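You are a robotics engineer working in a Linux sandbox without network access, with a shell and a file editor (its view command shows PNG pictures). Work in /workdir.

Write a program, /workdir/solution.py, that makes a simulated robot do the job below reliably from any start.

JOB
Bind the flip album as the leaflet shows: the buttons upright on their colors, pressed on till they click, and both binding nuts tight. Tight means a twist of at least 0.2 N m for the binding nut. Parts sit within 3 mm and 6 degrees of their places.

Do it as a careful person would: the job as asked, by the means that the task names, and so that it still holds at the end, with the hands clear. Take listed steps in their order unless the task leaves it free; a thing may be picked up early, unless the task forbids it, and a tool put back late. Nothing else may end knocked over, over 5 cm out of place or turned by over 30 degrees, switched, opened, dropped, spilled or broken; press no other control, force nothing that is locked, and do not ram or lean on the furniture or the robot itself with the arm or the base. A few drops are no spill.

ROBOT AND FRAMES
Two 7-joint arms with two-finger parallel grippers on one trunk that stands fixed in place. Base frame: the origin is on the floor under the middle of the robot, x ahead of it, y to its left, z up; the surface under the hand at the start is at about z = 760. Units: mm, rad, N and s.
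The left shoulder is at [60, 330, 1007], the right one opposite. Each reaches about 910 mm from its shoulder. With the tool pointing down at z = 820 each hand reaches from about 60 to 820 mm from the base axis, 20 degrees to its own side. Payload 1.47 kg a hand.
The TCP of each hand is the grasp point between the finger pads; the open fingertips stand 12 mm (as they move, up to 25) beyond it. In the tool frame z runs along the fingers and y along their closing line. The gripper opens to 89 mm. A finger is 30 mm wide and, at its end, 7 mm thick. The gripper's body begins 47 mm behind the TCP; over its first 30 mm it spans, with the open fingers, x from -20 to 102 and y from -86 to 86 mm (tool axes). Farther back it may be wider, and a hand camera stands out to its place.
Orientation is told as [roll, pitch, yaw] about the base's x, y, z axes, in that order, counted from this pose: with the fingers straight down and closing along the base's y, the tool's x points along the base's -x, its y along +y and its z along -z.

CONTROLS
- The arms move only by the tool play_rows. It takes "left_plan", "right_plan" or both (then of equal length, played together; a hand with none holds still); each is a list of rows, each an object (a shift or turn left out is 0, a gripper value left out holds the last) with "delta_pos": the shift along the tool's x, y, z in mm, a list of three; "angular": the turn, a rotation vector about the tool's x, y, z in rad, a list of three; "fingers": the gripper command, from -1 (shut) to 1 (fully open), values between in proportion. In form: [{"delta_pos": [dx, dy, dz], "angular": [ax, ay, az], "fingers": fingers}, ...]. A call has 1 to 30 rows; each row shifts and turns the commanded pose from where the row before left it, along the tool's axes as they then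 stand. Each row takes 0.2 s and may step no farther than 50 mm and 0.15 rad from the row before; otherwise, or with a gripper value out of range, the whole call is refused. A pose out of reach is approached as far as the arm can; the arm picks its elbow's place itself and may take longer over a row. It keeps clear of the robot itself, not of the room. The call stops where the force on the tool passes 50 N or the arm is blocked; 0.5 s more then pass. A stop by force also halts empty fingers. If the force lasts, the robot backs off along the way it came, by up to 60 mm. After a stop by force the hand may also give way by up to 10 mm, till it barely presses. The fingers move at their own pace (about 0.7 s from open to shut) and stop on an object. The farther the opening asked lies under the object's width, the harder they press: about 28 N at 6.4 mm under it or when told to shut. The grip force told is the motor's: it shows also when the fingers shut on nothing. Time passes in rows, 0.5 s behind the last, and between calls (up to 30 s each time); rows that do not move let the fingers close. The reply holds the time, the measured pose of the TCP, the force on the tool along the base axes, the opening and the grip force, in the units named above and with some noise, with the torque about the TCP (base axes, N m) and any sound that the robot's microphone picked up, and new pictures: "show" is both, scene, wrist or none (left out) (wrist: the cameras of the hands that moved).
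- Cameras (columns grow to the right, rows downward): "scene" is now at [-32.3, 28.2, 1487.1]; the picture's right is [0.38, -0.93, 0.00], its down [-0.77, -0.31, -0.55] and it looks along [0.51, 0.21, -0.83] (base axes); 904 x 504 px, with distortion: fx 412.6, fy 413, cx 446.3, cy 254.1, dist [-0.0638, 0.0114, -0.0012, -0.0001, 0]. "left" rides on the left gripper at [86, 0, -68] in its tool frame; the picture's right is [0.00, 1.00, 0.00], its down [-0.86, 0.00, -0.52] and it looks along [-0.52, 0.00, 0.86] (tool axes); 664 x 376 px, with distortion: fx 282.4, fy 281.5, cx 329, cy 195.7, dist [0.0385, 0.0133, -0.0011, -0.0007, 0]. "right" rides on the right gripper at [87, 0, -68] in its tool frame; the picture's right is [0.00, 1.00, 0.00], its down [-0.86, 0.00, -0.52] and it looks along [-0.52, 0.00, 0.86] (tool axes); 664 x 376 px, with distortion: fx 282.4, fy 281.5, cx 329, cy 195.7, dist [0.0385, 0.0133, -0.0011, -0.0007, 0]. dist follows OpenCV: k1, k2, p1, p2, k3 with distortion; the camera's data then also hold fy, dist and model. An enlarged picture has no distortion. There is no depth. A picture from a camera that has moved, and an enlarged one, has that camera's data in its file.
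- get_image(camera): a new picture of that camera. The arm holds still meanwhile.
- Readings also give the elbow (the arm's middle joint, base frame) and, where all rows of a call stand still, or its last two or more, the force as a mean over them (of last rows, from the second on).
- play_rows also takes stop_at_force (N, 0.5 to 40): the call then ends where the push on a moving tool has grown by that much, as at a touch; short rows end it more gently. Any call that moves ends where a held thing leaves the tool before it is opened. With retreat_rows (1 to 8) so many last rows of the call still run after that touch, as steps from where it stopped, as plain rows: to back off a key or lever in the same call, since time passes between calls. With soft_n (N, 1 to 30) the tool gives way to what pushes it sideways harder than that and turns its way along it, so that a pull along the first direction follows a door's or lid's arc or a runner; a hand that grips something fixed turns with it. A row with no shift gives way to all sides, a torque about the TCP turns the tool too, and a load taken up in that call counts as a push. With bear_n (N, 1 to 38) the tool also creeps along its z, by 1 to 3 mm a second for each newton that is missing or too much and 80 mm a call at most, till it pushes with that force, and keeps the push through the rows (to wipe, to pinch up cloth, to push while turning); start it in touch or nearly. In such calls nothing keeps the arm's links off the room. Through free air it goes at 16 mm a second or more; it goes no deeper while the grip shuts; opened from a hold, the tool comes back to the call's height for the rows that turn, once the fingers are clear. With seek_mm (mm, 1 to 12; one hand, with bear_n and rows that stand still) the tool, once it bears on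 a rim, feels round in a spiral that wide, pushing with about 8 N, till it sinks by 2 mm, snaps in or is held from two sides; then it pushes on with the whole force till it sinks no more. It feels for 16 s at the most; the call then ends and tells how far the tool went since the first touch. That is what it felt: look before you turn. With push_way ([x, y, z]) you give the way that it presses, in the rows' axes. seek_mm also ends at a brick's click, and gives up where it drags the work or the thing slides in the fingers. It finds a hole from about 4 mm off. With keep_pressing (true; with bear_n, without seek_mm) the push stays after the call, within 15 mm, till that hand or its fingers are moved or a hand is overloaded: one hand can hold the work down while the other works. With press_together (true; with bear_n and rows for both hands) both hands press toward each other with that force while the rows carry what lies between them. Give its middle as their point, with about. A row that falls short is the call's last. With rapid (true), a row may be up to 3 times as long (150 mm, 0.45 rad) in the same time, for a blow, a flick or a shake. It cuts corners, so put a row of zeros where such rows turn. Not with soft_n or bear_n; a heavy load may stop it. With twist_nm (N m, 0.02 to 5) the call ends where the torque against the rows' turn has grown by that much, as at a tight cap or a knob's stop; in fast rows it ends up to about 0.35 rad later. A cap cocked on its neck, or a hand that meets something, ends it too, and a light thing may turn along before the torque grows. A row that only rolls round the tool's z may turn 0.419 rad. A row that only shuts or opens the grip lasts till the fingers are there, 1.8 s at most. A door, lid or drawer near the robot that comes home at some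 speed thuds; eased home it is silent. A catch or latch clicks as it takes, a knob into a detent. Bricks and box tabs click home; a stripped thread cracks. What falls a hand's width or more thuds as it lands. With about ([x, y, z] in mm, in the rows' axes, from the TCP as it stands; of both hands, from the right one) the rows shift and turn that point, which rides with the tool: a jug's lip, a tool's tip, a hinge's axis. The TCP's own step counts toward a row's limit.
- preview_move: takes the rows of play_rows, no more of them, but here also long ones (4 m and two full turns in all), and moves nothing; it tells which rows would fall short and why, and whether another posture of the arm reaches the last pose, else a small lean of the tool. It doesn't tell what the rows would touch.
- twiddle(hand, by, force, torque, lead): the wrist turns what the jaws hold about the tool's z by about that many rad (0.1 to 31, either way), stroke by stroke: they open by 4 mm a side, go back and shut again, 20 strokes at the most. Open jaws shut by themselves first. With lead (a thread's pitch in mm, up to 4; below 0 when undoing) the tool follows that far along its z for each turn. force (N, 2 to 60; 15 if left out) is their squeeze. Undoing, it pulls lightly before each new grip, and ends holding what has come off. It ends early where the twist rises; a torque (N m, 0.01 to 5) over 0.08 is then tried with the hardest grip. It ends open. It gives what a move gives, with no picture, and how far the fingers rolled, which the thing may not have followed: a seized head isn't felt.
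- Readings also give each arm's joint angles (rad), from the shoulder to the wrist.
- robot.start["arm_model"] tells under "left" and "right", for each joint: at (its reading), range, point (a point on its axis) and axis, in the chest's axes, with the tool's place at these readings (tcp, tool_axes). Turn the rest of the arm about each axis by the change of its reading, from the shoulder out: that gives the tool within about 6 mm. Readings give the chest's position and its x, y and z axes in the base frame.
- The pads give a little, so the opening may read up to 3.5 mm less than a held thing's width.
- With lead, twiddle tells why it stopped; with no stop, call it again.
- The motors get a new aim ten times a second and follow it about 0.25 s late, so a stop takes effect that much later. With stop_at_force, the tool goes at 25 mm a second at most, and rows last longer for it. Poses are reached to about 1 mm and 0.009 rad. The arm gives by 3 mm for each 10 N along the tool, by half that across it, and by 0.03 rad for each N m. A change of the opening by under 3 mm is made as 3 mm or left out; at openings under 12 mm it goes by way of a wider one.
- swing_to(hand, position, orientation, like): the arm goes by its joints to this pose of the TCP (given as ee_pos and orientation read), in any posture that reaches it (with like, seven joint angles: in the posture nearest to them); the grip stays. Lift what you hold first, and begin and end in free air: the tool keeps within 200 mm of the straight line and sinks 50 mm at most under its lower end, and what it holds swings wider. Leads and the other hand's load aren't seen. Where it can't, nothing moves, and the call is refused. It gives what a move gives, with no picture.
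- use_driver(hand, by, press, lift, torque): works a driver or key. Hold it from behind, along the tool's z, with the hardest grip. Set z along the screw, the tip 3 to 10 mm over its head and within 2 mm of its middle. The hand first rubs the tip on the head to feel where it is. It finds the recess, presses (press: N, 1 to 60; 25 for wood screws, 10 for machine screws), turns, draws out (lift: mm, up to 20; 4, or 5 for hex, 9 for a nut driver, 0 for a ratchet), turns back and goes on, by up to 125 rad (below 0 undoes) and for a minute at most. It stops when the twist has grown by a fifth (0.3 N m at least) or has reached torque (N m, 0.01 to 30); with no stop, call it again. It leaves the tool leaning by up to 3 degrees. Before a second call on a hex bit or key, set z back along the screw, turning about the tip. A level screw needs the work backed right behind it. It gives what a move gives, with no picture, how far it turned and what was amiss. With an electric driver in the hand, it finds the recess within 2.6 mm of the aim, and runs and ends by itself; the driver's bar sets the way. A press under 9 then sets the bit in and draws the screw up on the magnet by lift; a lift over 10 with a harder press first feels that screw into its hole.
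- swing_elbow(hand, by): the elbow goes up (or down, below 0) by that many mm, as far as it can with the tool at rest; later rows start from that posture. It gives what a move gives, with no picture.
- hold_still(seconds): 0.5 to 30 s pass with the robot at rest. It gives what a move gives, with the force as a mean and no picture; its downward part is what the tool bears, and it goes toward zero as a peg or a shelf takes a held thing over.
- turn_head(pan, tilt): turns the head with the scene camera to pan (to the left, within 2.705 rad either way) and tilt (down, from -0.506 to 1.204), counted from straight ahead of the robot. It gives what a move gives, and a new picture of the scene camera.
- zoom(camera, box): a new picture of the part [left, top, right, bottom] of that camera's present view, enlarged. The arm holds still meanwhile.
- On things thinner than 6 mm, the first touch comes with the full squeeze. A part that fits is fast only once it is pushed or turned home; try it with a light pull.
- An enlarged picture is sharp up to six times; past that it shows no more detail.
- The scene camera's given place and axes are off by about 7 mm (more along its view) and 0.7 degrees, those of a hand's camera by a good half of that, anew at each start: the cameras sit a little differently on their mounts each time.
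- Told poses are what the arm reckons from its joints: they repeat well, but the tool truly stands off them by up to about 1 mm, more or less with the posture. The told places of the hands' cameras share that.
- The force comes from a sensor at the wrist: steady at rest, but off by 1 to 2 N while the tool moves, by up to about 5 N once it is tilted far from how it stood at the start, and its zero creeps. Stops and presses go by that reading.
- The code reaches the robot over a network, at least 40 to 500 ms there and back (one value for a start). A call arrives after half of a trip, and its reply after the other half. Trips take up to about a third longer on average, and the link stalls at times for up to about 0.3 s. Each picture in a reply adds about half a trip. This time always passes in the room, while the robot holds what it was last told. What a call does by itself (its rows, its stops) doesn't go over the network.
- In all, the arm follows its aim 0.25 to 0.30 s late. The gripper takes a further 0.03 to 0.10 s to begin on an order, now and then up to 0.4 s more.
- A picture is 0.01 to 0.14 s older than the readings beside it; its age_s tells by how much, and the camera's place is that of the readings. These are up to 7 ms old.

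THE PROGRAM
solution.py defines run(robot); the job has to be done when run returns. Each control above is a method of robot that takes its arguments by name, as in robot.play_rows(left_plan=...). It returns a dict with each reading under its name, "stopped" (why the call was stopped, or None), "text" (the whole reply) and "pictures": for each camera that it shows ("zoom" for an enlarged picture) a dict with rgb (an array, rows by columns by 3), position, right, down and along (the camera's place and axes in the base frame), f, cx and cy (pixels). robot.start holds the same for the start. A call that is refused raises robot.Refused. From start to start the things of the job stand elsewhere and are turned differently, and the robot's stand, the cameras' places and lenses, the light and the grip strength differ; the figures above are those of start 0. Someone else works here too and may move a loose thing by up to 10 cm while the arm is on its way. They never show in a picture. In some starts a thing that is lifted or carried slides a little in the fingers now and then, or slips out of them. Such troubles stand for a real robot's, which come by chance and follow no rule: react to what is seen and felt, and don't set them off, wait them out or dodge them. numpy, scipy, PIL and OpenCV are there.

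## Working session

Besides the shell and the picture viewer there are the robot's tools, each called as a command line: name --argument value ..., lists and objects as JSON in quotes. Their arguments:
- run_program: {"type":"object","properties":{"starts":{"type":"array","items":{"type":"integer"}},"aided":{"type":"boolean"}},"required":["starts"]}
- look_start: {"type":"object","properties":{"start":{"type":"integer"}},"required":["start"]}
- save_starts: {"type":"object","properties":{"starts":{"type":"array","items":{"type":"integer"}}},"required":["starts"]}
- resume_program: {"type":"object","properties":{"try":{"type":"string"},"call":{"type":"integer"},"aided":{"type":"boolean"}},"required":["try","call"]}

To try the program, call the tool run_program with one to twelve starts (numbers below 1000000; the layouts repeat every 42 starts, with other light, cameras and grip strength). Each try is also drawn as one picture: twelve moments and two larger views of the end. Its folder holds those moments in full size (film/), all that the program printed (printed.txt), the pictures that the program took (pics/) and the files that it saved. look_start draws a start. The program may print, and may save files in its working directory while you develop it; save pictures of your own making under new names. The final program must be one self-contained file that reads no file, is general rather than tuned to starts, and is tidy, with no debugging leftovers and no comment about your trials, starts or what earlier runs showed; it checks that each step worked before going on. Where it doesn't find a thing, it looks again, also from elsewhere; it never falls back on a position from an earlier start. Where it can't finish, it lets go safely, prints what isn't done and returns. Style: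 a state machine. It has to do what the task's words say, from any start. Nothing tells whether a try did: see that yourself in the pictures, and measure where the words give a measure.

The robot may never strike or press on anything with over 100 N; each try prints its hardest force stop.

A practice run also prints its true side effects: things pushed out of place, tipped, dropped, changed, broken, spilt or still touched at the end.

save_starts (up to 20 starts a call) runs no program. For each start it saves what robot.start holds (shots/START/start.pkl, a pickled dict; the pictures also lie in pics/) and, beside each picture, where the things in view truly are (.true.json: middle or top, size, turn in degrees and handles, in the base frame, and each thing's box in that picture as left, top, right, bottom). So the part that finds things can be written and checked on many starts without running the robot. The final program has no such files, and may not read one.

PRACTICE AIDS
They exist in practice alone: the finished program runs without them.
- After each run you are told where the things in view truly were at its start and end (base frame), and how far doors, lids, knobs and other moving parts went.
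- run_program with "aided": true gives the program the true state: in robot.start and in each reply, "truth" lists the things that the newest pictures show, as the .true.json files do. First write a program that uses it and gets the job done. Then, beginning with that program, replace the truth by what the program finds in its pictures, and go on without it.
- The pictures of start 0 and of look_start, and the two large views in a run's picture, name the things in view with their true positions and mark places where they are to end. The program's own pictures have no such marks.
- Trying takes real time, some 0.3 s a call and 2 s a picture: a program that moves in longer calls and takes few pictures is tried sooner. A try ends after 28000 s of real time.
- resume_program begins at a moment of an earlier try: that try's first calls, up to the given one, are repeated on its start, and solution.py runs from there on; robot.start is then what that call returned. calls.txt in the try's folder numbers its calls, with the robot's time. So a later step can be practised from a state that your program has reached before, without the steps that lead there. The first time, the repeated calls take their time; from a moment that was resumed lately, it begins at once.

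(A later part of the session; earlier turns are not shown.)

```bash
cd /workdir && ./build.sh && cat src/00_head.py src/70_job.py
```

```text
"""Binds the flip album as its leaflet shows.

The head camera finds the board and the parts on and round it. Each part is then measured with a hand
camera, picked up, measured again in the fingers, and put in its place under force control; a look at
the album confirms each step. A part that lies badly or out of the placing hand's reach is first set
down on a free spot of the board. Units: mm, rad, N and N m; poses are 4 x 4 matrices in the base frame.
"""
from collections import Counter, namedtuple
from contextlib import suppress
from functools import lru_cache
from itertools import combinations, islice, product

import cv2
import numpy as np
from scipy.ndimage import maximum_filter1d
from scipy.spatial import cKDTree
from scipy.spatial.transform import Rotation

# The workplace
TABLE_Z = 760.0
BOARD_HALF = (114.4, 405.0)
BOARD_DEPTH = 6.0
BOARD_Z = TABLE_Z + BOARD_DEPTH
RISER_Z = BOARD_Z + 9           # pages, spacers and washers are laid out on risers
RAIL_Y = 30.0                   # those of the spacers are two rails, this far to either side
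CLUTTER_Z = TABLE_Z + 11        # the top of the flat things that lie on the table
WALL_X = BOARD_HALF[0] + 40     # this far behind the board's middle things stand that lean away from it
WALL_SLOPE, WALL_GAPS = 0.3, 40.0  # and between them there are gaps that deep

# The album, whose frame lies in the middle of the back cover's top face, with x toward the posts
ALBUM_Z = BOARD_Z + 14.8
POST_X, POST_Y, POST_HEIGHT = 20.0, 40.0, 53.1
PEG_X, PEG_HEIGHT, FIELD_RADIUS = -13.0, 4.4, 12.42
THREAD_PITCH, THREAD_LENGTH, NUT_TEETH = 1.0, 8.8, 24
NUT_ENTRY = 2.6                 # how far a nut slides over its post before the thread begins
NUT_RUN = 18.0                  # how far a nut is run down at a time
NUT_TWIST, LEAST_TWIST = 0.28, 0.23  # the twist that a nut is given, and the least that counts as tight

# The robot
SHOULDER = np.array([60.0, 330.0, 1007.0])
WRIST_LENGTH, SHOULDER_OFFSET = 247.0, 76.0
FOLDED_LENGTH, ARM_LENGTH = 250.0, 630.0  # from the shoulder to the wrist
MAX_ROLL = 2.7                  # of the last joint, either way
LOW_ELBOW = -0.7                # the second joint's angle under which reaching out would wind the shoulder round
POSTURE = (0.0, -0.7, -0.45, 2.18, -0.3, 1.5)  # of the first six joints at rest
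GIVE = 0.5                      # of the arm along the tool, in mm for each N
FULL_OPENING, LOOKING_OPENING, TIP_OPENING = 89.0, 70.0, 10.0
CAMERA_PLACE, CAMERA_TILT = (86.5, 0, -67.5), 0.544
UP = np.array([0.0, 0.0, 1.0])
DOWN = np.diag([-1.0, 1.0, -1.0, 1.0])
PARK = np.array([330.0, 540.0, 1060.0])

# Handling
SQUEEZE, RELEASE = 7.0, 4.0     # the opening asked under a part's width to hold it, and over it to let go
CLEARANCE = 10.0                # over everything on the way
LOWEST_TRAVEL = BOARD_Z + 26
MOST_TOOL_TILT, MOST_LEAN = 0.8, 1.25  # as it picks a part up, and as it sets one down
MOST_DROP, RIGHTING_DROP = 3.0, 20.0   # how far over the ground it lets go of a part, and of an overturned one
MOST_SKEW = 0.04                # of a button that counts as upright
TOUCH, PUSH, PRESS = 3.0, 8.0, 28.0
MAKESHIFT = 10                  # the penalty of a hold that is only used when there is no other way
MAX_SETBACKS, MAX_RELAYS = 14, 10      # in one step of the leaflet

# Pictures
FAINTEST_EDGE, FAIR_EDGE, CLEAR_EDGE = 0.8, 3.0, 5.0


class Setback(Exception):
    """Something went otherwise than planned."""


class OutOfSight(Setback):
    """No hand camera can be brought to a place."""


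# ---------------------------------------------------------------- the job

TILES = (-315, -105, 105, 315)  # the places along the board of which the head takes enlarged pictures
CHART_HEIGHT = 11.0             # of the loose parts' tops over the board


class Job:
    """The state machine. Each state returns the next one, or raises a Setback, which leads to recover."""

    def __init__(self, robot):
        self.link = Link(robot)
        self.hands = [Hand(self.link, 'left'), Hand(self.link, 'right')]  # the hand at work comes first
        self.bench = self.part = self.plan = None
        self.begin_step()

    @property
    def hand(self):
        return self.hands[0]

    def run(self):
        state = self.survey
        while state:
            try:
                state = state()
            except Setback as setback:
                print(f'Setback: {setback}.')
                self.setbacks += 1
                state = self.recover if self.setbacks <= MAX_SETBACKS else self.give_up

    # ------------------------------------------------------------ states

    def survey(self):
        """Finds the board and the parts with the head camera."""
        for hand in self.hands:
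            hand.go(hand.rest_pose(), 40.0)
            hand.straighten()
        views, board = self.head_views()
        self.bench = Bench(levelled(board, BOARD_Z))
        for sighting in sightings(self.head_charts(views, board), self.bench.wanted(), self.bench.bound()):
            _, part, view = sighting
            if len(part.kind.riser):
                self.bench.risers.append(Part(part.kind, view.slid(levelled(part.pose), RISER_Z + part.kind.depth)))
                self.bench.loose.append(self.bench.risers[-1])
            else:
                self.bench.loose.append(settled(sighting, self.bench.relief(), 11))
        return self.register

    def register(self):
        """Measures the album with a hand camera, and moves all that the head has found to match."""
        bench = self.bench
        sheet = bench.top_sheet()
        score, seen, view = measure(self.inspect(sheet, 30, np.pi / 2 + self.setbacks, 130), sheet, 20, sheet.kind.yaws(0.07))
        if score < sheet.kind.least_score:
            raise Setback('the album does not show clearly')
        bench.move(view.slid(levelled(seen.pose), sheet.pose[2, 3]) @ np.linalg.inv(sheet.pose))
        bench.registered = True
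        return self.choose

    def choose(self):
        """Plans how to get a part for the step at hand into the album."""
        bench = self.bench
        if bench.done == len(STEPS):
            return self.finish
        if self.relays > MAX_RELAYS:
            return self.give_up
        if self.hand.wound and not any(part.seen_by for part in bench.loose):
            self.park()
        seat = bench.seat()
        parts = [part for part in bench.loose if part.kind is seat.kind]
        if not parts:
            return self.search
        parts = [part for part in parts if part not in bench.risers] or parts
        parts.sort(key=lambda part: (not part.seen_by, apart(part.pose, seat.pose)))
        self.plan = next(filter(None, self.plans(parts)), None)
        self.part = self.plan.part if self.plan else parts[0]
        if self.plan and self.plan.grasp.hand in self.part.seen_by:
            return self.drag if self.plan.way == 'drag' else self.pick
        if self.plan or not self.part.seen_by:
            return self.look
        if bench.wall == WALL_X:
            bench.wall, self.part.seen_by = WALL_X + WALL_GAPS, []
        elif bench.clutter:
            bench.clutter = []
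        else:
            self.forget(self.part)
            raise Setback(f'there is no way to pick up the {seat.kind.name}')
        return self.choose

    def look(self):
        """Measures the chosen part from near by, with the hand that is to pick it up."""
        part, first = self.part, heading(self.hand.pose)
        if self.plan:
            self.employ(self.plan.grasp.hand)
            first = heading(part.pose @ self.plan.grasp.tool)
        meant = self.hand
        if not self.examine(part, first):
            self.forget(part)
            raise Setback(f'the {part.kind.name} is not where it was seen')
        part.seen_by.append(meant)
        return self.choose

    def drag(self):
        """Drags a part into the open with a light touch of the fingertips."""
        part, grasp, goal, _ = self.plan
        self.employ(grasp.hand)
        hand, tool = self.hand, part.pose @ grasp.tool
        hand.travel(raised(tool, 20), self.bench.relief(), grasp.width)
        free = hand.push
        if hand.approach(tool, UP, (8, -4)) < 4:
            hand.ease(free + 1)
            hand.go(shifted(hand.aim, (goal[:3, 3] - part.pose[:3, 3]) * (1, 1, 0)), 3.0, bear_n=TOUCH + 1)
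        part.pose, part.seen_by = goal, []
        self.relays, self.shunned = self.relays + 1, []
        self.withdraw()
        return self.choose

    def pick(self):
        part, grasp = self.plan.part, self.plan.grasp
        self.employ(grasp.hand)
        hand, seen = self.hand, shifted(part.pose, part.offset)
        tool, up = seen @ grasp.tool, seen[:3, 2] if tilt_of(seen) < MOST_TOOL_TILT else UP
        for other in self.bench.loose:
            other.seen_by = []
        hand.travel(shifted(tool, 30 * up), self.bench.relief(), grasp.width + grasp.gap)
        free = hand.push
        grounded = self.bench.relief(without=[part]).room(moved(part.pose @ grasp.tool, hand.body(grasp.width))) < 1
        if hand.approach(tool, up, (22, 12, -3 if grounded else 0)) > 2.5 + grounded:
            self.bench.clutter.append(hand.fingertips())
            self.shunned.append(tool[:3, 1])
            raise Setback(f'the fingers met something over the {part.kind.name}')
        hand.ease(free)
        before = hand.pose
        hand.grip(grasp.width - SQUEEZE)
        if not hand.holds(grasp.width) or (hand.pose[:3, 3] - before[:3, 3]) @ up > 2:
            hand.grip(grasp.width + grasp.gap)
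            self.shunned.append(tool[:3, 1])
            raise Setback(f'the fingers did not get hold of the {part.kind.name}')
        held = np.linalg.inv(hand.pose) @ seen
        centring = (np.linalg.inv(grasp.tool) - held)[1, 3]
        hand.load = Load(part.kind, shifted(held, (0, centring, 0)), grasp.width)
        self.bench.loose.remove(part)
        hand.go(shifted(hand.aim, 12 * up), 6.0)
        return self.carry

    def carry(self):
        """Brings the part over its free spot, or over the album to where the marks show past it."""
        hand, bench, relief = self.hand, self.bench, self.bench.relief()
        tool = self.plan.goal @ self.plan.grasp.tool
        if self.plan.way == 'relay':
            hand.travel(raised(tool, 20), relief)
            return self.set_down
        tool = raised(tool, ALBUM_Z + POST_HEIGHT + CLEARANCE + hand.load.kind.depth - self.plan.goal[2, 3])
        marks = np.vstack([moved(mark, ring(FIELD_RADIUS, 8) if hand.load.kind in BUTTONS else [(0, 0, 0), (0, 0, -THREAD_LENGTH)])
                           for mark in bench.marks()])
        around = (shifted(tool, aside) for radius in span(0, 100, 5) for aside in ring(radius, 12))
        around = (T for T in around if hand.reaches(T) and not relief.overreach(moved(T, hand.body())))
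        hand.travel(next(hand.sighting_poses(around, marks, 7 + min(self.setbacks, 5)), tool), relief)
        return self.align

    def unload(self):
        """Plans to set down the part that the hand holds."""
        planner = Planner(self.bench, self.hands, [], self.hand.carried)
        self.plan = planner.relay([self.plan.grasp]) or planner.relay([self.plan.grasp], onward=False)
        if self.plan is None:
            raise Setback('there is no free spot')
        return self.carry

    def set_down(self):
        hand, goal, free = self.hand, self.plan.goal, self.hand.push
        hand.approach(goal @ self.plan.grasp.tool, UP, (6, -3))
        hand.ease(free)
        kind = hand.release().kind
        height = self.bench.relief().room(moved(goal, kind.body))
        self.bench.loose.append(Part(kind, at_rest(kind, raised(goal, -height))))
        self.relays, self.shunned = self.relays + 1, []
        self.withdraw()
        return self.choose

    def align(self):
        """Measures how the part sits in the fingers, and where the album stands."""
        hand, kind = self.hand, self.hand.load.kind
        seen = measure_load(hand)
        if seen is not None:
            hand.load = hand.load._replace(pose=np.linalg.inv(hand.pose) @ seen)
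        elif self.setbacks < 5:
            raise Setback(f'the {kind.name} does not show clearly in the fingers')
        self.plan = self.plan._replace(grasp=self.plan.grasp._replace(tool=np.linalg.inv(hand.load.pose)))
        room = self.bench.relief().room(moved(self.seated_tool(), gripper_body(hand.load.width, hand.load.width)))
        if tool_tilt(self.plan.grasp.tool) > kind.seat_tilt + 0.15 or room < -kind.seat_drop - 4:
            return self.unload
        self.bench.album = find_album(hand, self.bench, 15 if self.setbacks > self.misses else 6)
        return self.insert

    def insert(self):
        """Lowers the part onto the posts or its peg till it rests."""
        hand, kind, tool = self.hand, self.hand.load.kind, self.seated_tool()
        if self.misses > 1:
            tool = shifted(tool, ring(1.0, 5)[2 * self.misses % 5])
        entry, rest = kind.heights(STEPS[self.bench.done].seat)
        hand.go(raised(tool, hand.pose[2, 3] - tool[2, 3]), 12.0)
        self.placing, free = True, hand.force
        highest, lowest = max(entry - 3, rest + 1.5 + 0.2 * self.misses), max(entry - 5, rest - 4)
        height = hand.approach(tool, UP, (entry + 6, entry + 2.5, lowest))
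        for _ in range(2):
            if highest < height < entry + 2:
                aside = hand.coax(free)
                tool, self.bench.album = shifted(tool, aside), shifted(self.bench.album, aside)
                height = hand.approach(tool, UP, (lowest,))
        if height > highest or (kind is NUT and height < rest - 3):
            self.misses += 1
            raise Setback(f'the {kind.name} did not go on')
        return self.press if kind in BUTTONS else self.start_nut if kind is NUT else self.slide

    def slide(self):
        """Leads the part down the posts, joggling it where it catches."""
        hand = self.hand
        home = raised(hand.aim, self.bench.seat().pose[2, 3] - hand.carried.pose[2, 3])
        height, width = hand.pose[2, 3] - home[2, 3], hand.load.width
        lowest = max(0, -self.bench.relief().room(moved(home, gripper_body(width, width))))
        for aside, force in zip([np.zeros(3)] * 2 + ring(0.7, 3), (TOUCH + 1, 6, 6, 6, PUSH)):
            if height > lowest + 3.5:
                height = hand.approach(shifted(home, aside), UP, [h for h in (3, -2) if h < height - 1], force)
        hand.ease()
        return self.let_go

    def press(self):
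        """Presses the button on till it clicks, unless it has slid in the fingers since it was measured."""
        seen = measure_load(self.hand)
        if seen is not None and self.setbacks < 3:
            slip = np.linalg.inv(self.hand.carried.pose) @ seen
            if np.hypot(*slip[:2, 3]) > 1.5 or abs(yaw_of(slip)) > 0.05 or tilt_of(slip) > 0.08:
                raise Setback('the button has slid in the fingers')
        self.press_down()
        return self.let_go
< truncated lines 310-335 >
...          hand.go(first)
            hand.grip(width - SQUEEZE)
            hand.go(last)
            hand.grip(width + RELEASE)
        self.withdraw()
        return self.check

    def start_nut(self):
        """Turns the nut about its post as far as the wrist goes, so that the thread takes it."""
        hand = self.hand
        hand.play(screwing(hand.aim, hand.carried.pose[:3, 3], hand.present_roll() + MAX_ROLL - 0.5, 0.14))
        hand.release()
        return self.tighten

    def tighten(self):
        """Runs the nut down with the fingertips, then turns it with the hardest grip till the twist is enough."""
        hand, seat, width = self.hand, self.bench.seat().pose, 2 * NUT.radius
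        tool = tool_at(seat[:3, 3] + UP * (fingertip(width) - 5), hand.bearing(hand.pose) - np.pi)
        hand.travel(raised(tool, 25), self.bench.relief(plus=[Part(NUT, raised(seat, 7))]), width + 12)
        if hand.approach(tool, UP, (0,)) > 3:
            raise Setback('the fingers do not get round the nut')
        for _ in range(3):
            hand.twiddle(NUT_RUN)
            hand.grip(width + 12)
            hand.go(tool)
            self.fast = hand.wrench(seat[:3, 3], width) >= LEAST_TWIST
            hand.grip(width + 12)
            if self.fast:
                break
            hand.go(tool)
        self.withdraw()
        return self.check

    def let_go(self):
        self.hand.release()
        self.withdraw()
        return self.check

    def check(self):
        """Looks whether the part sits in its place, and helps it there if it is on its way."""
        bench, kind = self.bench, self.bench.seat().kind
        _, rest = kind.heights(STEPS[bench.done].seat)
        score, miss = self.seating(rest)
        started = score >= kind.least_score - 0.15 and np.hypot(*miss[:2, 3]) < 4
        if started and kind.seated(miss) and (self.fast or not rest):
            self.skew = yaw_of(miss)
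            if kind in BUTTONS and score >= kind.least_score and abs(self.skew) > MOST_SKEW:
                self.relays += 1
                return self.swivel if self.relays <= MAX_RELAYS else self.give_up
            bench.done, bench.clutter, bench.wall = bench.done + 1, [], WALL_X
            self.begin_step()
            return self.choose
        if self.helps < 2 and (started or not (rest or self.helps)):
            self.helps += 1
            return self.tighten if kind is NUT else self.push
        if not (started and kind is NUT):
            self.placing, self.fast, self.helps, self.last_seen = False, False, 0, bench.seat()
        raise Setback(f'the {kind.name} is not in its place')

    def search(self):
        """Looks for a part that is missing for the step at hand, till a find stands a close look."""
        bench, kind, false = self.bench, self.bench.seat().kind, []
        lost, self.last_seen = self.last_seen, None
        for sighting in self.finds(lost, false):
            part = settled(sighting, bench.relief(), 4)
            if self.examine(part, heading(self.hand.pose)):
                bench.loose.append(part)
                return self.choose
            false.append(part)
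        if not any(part.kind is kind for part in bench.loose):
            self.last_seen = lost
        bench.wall = WALL_X + WALL_GAPS
        self.setbacks += 2
        raise Setback(f'the {kind.name} is nowhere to be seen')

    def recover(self):
        """Lifts the hand clear and takes the job up again, now and then with the other hand."""
        if self.bench is None:
            return self.survey
        hand = self.hand
        if hand.lost:
            self.last_seen, hand.lost = hand.lost, None
        self.withdraw()
        if hand.wound:
            self.park()
        if hand.load:
            self.placing = False
            return self.carry if self.plan and self.setbacks % 4 else self.unload
        if self.placing:
            return self.check
        if self.setbacks % 5 == 4:
            self.employ(self.hands[1])
        return self.register if not self.bench.registered else self.search if self.last_seen else self.choose

    def give_up(self):
        """Sets down what the hand holds, if need be right where it is, and tells what is left undone."""
        hand = self.hand
        with suppress(Setback):
            for state in (self.withdraw, self.unload, self.carry, self.set_down) if hand.load else ():
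                state()
        with suppress(Setback):
            if hand.load:
                hand.approach(raised(hand.aim, TABLE_Z - hand.pose[2, 3]), UP, (0,))
                hand.release()
            if self.bench:
                self.withdraw()
                self.park()
        print('Not done:', ', '.join(step.kind.name for step in STEPS[self.bench.done if self.bench else 0:]))

    def finish(self):
        with suppress(Setback):
            self.park()
        print('The album is bound.')

    # ------------------------------------------------------------ what the states share

    def begin_step(self):
        self.setbacks = self.misses = self.helps = self.relays = 0
        self.shunned = []       # closing lines along which a grasp has failed
        self.placing = False    # whether the part may be in the album by now
        self.fast = False       # whether the button has been pressed on, or the nut turned tight
        self.skew = 0.0         # how far the part has shown to be turned in its place
        self.last_seen = None   # a part that has gone missing, as it was last seen

    def plans(self, parts):
        """Plans for these parts, the simplest first; the last resorts are to move a neighbour out of the
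        way, and to drag the part, which comes first once several grasps have failed."""
        planners = [Planner(self.bench, self.hands, self.shunned, part) for part in parts]
        part = parts[0]
        if len(self.shunned) > 2:
            yield planners[0].drag()
        for makeshift in (False, True):
            yield from (planner.direct(planner.part.pose, makeshift) for planner in planners)
            yield from (planner.relay(planner.grasps(planner.part.pose, makeshift)) for planner in planners)
        if part.seen_by:
            if not any(planners[0].grasps(part.pose, False)):
                yield from self.clearings(part, lambda planner: any(planner.grasps(part.pose, False)))
            yield planners[0].drag()
            yield from self.clearings(part, Planner.drag)

    def clearings(self, part, gets_on):
        """Plans that move a neighbour of a part away, if a planner gets on without it, or without all the nearest."""
        near = sorted(set(self.bench.loose) - {part}, key=lambda other: apart(part.pose, other.pose))[:3]
        for group in (*([other] for other in near), near):
            for other in group if gets_on(Planner(self.bench, self.hands, [], part, group)) else ():
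                planner = Planner(self.bench, self.hands, self.shunned, other)
                yield planner.relay(planner.grasps(other.pose, False), onward=False, far_from=[part])

    def seated_tool(self):
        """The tool's pose once the part that it holds is in its place."""
        seat, part = self.bench.seat().pose, self.hand.carried
        turn = min(part.kind.seat_turns, key=lambda turn: abs(wrapped(yaw_of(part.pose) - yaw_of(seat) - turn)))
        return seat @ level(0, 0, 0, turn) @ self.plan.grasp.tool

    def across_album(self, place):
        """The tool's pose at this place, with the fingers closing across the row of buttons."""
        tools = [tool_at(place, yaw_of(self.bench.album) + turn) for turn in ACROSS]
        return min(tools, key=lambda tool: abs(self.hand.roll(tool)) + 9 * (not self.hand.reaches(tool)))

    def press_down(self):
        """Presses straight down till something clicks or the push is as hard as a button can need."""
        hand, lowest = self.hand, self.bench.seat().pose[2, 3] + fingertip(self.hand.opening) - 12
        self.link.heard = ''
        for _ in range(4):
            hard = hand.go(raised(hand.aim, -8), 0.8, stop_at_force=PRESS - hand.push) or hand.push > PRESS - 5
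            self.fast = 'snap' in self.link.heard or (hard and self.helps > 0)
            if hard or self.fast or hand.pose[2, 3] < lowest:
                break
        hand.ease()

    def examine(self, part, first_heading):
        """Measures a loose part from near by. Returns whether it is there, and not one that is known already."""
        bench = self.bench
        twins = [other for other in bench.bound() + bench.loose if other.kind is part.kind and other is not part]
        headings, (x, y, z) = [first_heading, first_heading + np.pi / 2], part.pose[:3, 2]
        if not part.kind.round and abs(z) < 0.95:
            headings.insert(0, np.arctan2(-y * z, -x * z))  # the camera faces a part that leans
        with suppress(OutOfSight):
            for turn in headings:
                view = self.inspect(part, 22, turn)
                sighting = measure_loose(view, part)
                if sighting.score >= part.kind.least_score and not any(same_place(sighting.part, twin) for twin in twins):
                    bench.update(part, sighting)
                    bench.clutter.append(find_clutter(view, bench, part))
                    part.seen_by.append(self.hand)
                    return True
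        return False

    def seating(self, highest):
        """How clearly the step's part shows in its place or up to so far over it, and its pose counted from that
        place. Unless it clearly sits well, it is looked at from three sides."""
        fits = []
        for turn in (0, np.pi / 2, -np.pi / 2):
            view = self.inspect(self.bench.seat(), 12, heading(self.hand.pose) + turn)
            seat = self.bench.seat()
            higher = [raised(seat.pose, height) for height in span(0, highest, 3.5)[1:]]
            score, seen, _ = measure(view, seat, 4, seat.kind.yaws(np.pi if seat.kind.round else 0.05), higher)
            fits.append((score, np.linalg.inv(seat.pose) @ seen.pose))
            if score >= seat.kind.least_score and seat.kind.seated(fits[-1][1]):
                return fits[-1]
        return max(fits, key=lambda fit: fit[0])

    def forget(self, part):
        """Has a part searched for anew."""
        self.last_seen = part
        self.bench.loose.remove(part)

    def withdraw(self):
        """Lifts the hand straight up till it and its load are over everything near."""
        hand = self.hand
        room = self.bench.relief().room(moved(hand.pose, hand.body()), 8)
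        if room < 2 * CLEARANCE:
            hand.go(raised(hand.aim, min(2 * CLEARANCE - room, 70)), 8.0)

    def park(self):
        hand = self.hand
        if hand.wound or apart(hand.pose, hand.rest_pose()) > 20:
            with suppress(Setback):
                hand.travel(hand.rest_pose(), self.bench.relief())
            hand.straighten()

    def employ(self, hand):
        """Puts a hand to work while the other one rests."""
        if hand is not self.hand:
            self.park()
            self.hands.reverse()
            self.bench.album = levelled(self.bench.album, ALBUM_Z)  # each arm reckons heights a little differently
        if not hand.calibrated:
            place = moved(self.bench.board, (-30, np.clip(hand.shoulder[1] - self.bench.board[1, 3], -250, 0), 130))
            hand.travel(tool_at(place, hand.side * np.pi / 2 + 0.2 * self.setbacks), self.bench.relief())
            hand.calibrate()

    def inspect(self, part, margin, first_heading, distance=110):
        """A view of a part from near by, with the hand at work if that gets there."""
        relief, target = self.bench.relief(without=[part]), np.array([*part.middle[:2], part.body[:, 2].max()])
        for hand in list(self.hands):
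            tool = next(viewpoints(hand, relief, target, first_heading, distance), None)
            if tool is not None:
                self.employ(hand)
                hand.travel(tool, self.bench.relief(plus=[part]), LOOKING_OPENING)
                return hand.view_past(part.body[::7], margin)
        raise OutOfSight(f'no hand gets a view of the {part.kind.name}')

    def head_views(self):
        """Enlarged pictures along the board, and the board's pose as the head camera has it."""
        for turn in (None, (0.0, 0.95), (0.4, 0.95), (-0.4, 0.95)):
            reply = self.link.call('turn_head', pan=turn[0], tilt=turn[1]) if turn else self.link.call('get_image', camera='scene')
            wide = View(reply['pictures']['scene'])
            board = find_board(wide)
            if board is not None:
                views = [View(self.link.zoom('scene', wide.camera, moved(board, lattice([-150, 160], [y - 150, y + 150], [0]))))
                         for y in TILES]
                return views, fit_board(views, board)
        raise Setback('the board is not in sight')

    def head_charts(self, views, board):
        relief = self.bench.relief(without=self.bench.loose)
        for view in views:
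            view.camera = self.bench.board @ np.linalg.inv(board) @ view.camera
        return [Chart(view, relief, (0, y, CHART_HEIGHT), (relief.wall + 6, 175)) for view, y in zip(views, TILES)]

    def hand_charts(self, x, y, first_heading):
        """Charts of the ground round this place of the board, and of the album's top."""
        bench = self.bench
        margin, top = 70 if bench.seat().kind.round else 110, bench.top_sheet().pose[2, 3] - BOARD_Z
        view = self.inspect(Part(WASHER, bench.board @ level(x, y, 70)), margin, first_heading + np.pi * self.setbacks, 120)
        relief = bench.relief(without=bench.loose)
        return [Chart(view, relief, (x, y, CHART_HEIGHT), (170, 170)), Chart(view, relief, (0, 0, top + 6), (50, 80))]

    def finds(self, lost, false):
        """Sightings of what may be the missing part, other than the false ones: round the place where it was
        last seen, from the head, and all along the board."""
        bench, near = self.bench, []
        wanted = Counter({bench.seat().kind: 2})

        def known():
            return bench.bound() + bench.loose + false

        for turn in ACROSS if lost else ():
            x, y, _ = moved(np.linalg.inv(bench.board), lost.middle)
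            charts = self.hand_charts(np.clip(x, -60, 60), np.clip(y, -400, 400), turn)
            yield from sightings(charts, wanted, known())
            if not lost.kind.round:
                yield from find_fallen(charts[0], lost, known(), 0)
                near.append(charts[0])
        for chart in near if bench.seat().kind in SHEETS else ():
            yield from find_fallen(chart, lost, known(), np.pi)
        self.park()
        yield from sightings(self.head_charts(*self.head_views()), wanted, known())
        for y in span(-360, 360, 120):
            yield from sightings(self.hand_charts(0, y, np.pi / 2), wanted, known())


def run(robot):
    Job(robot).run()
```

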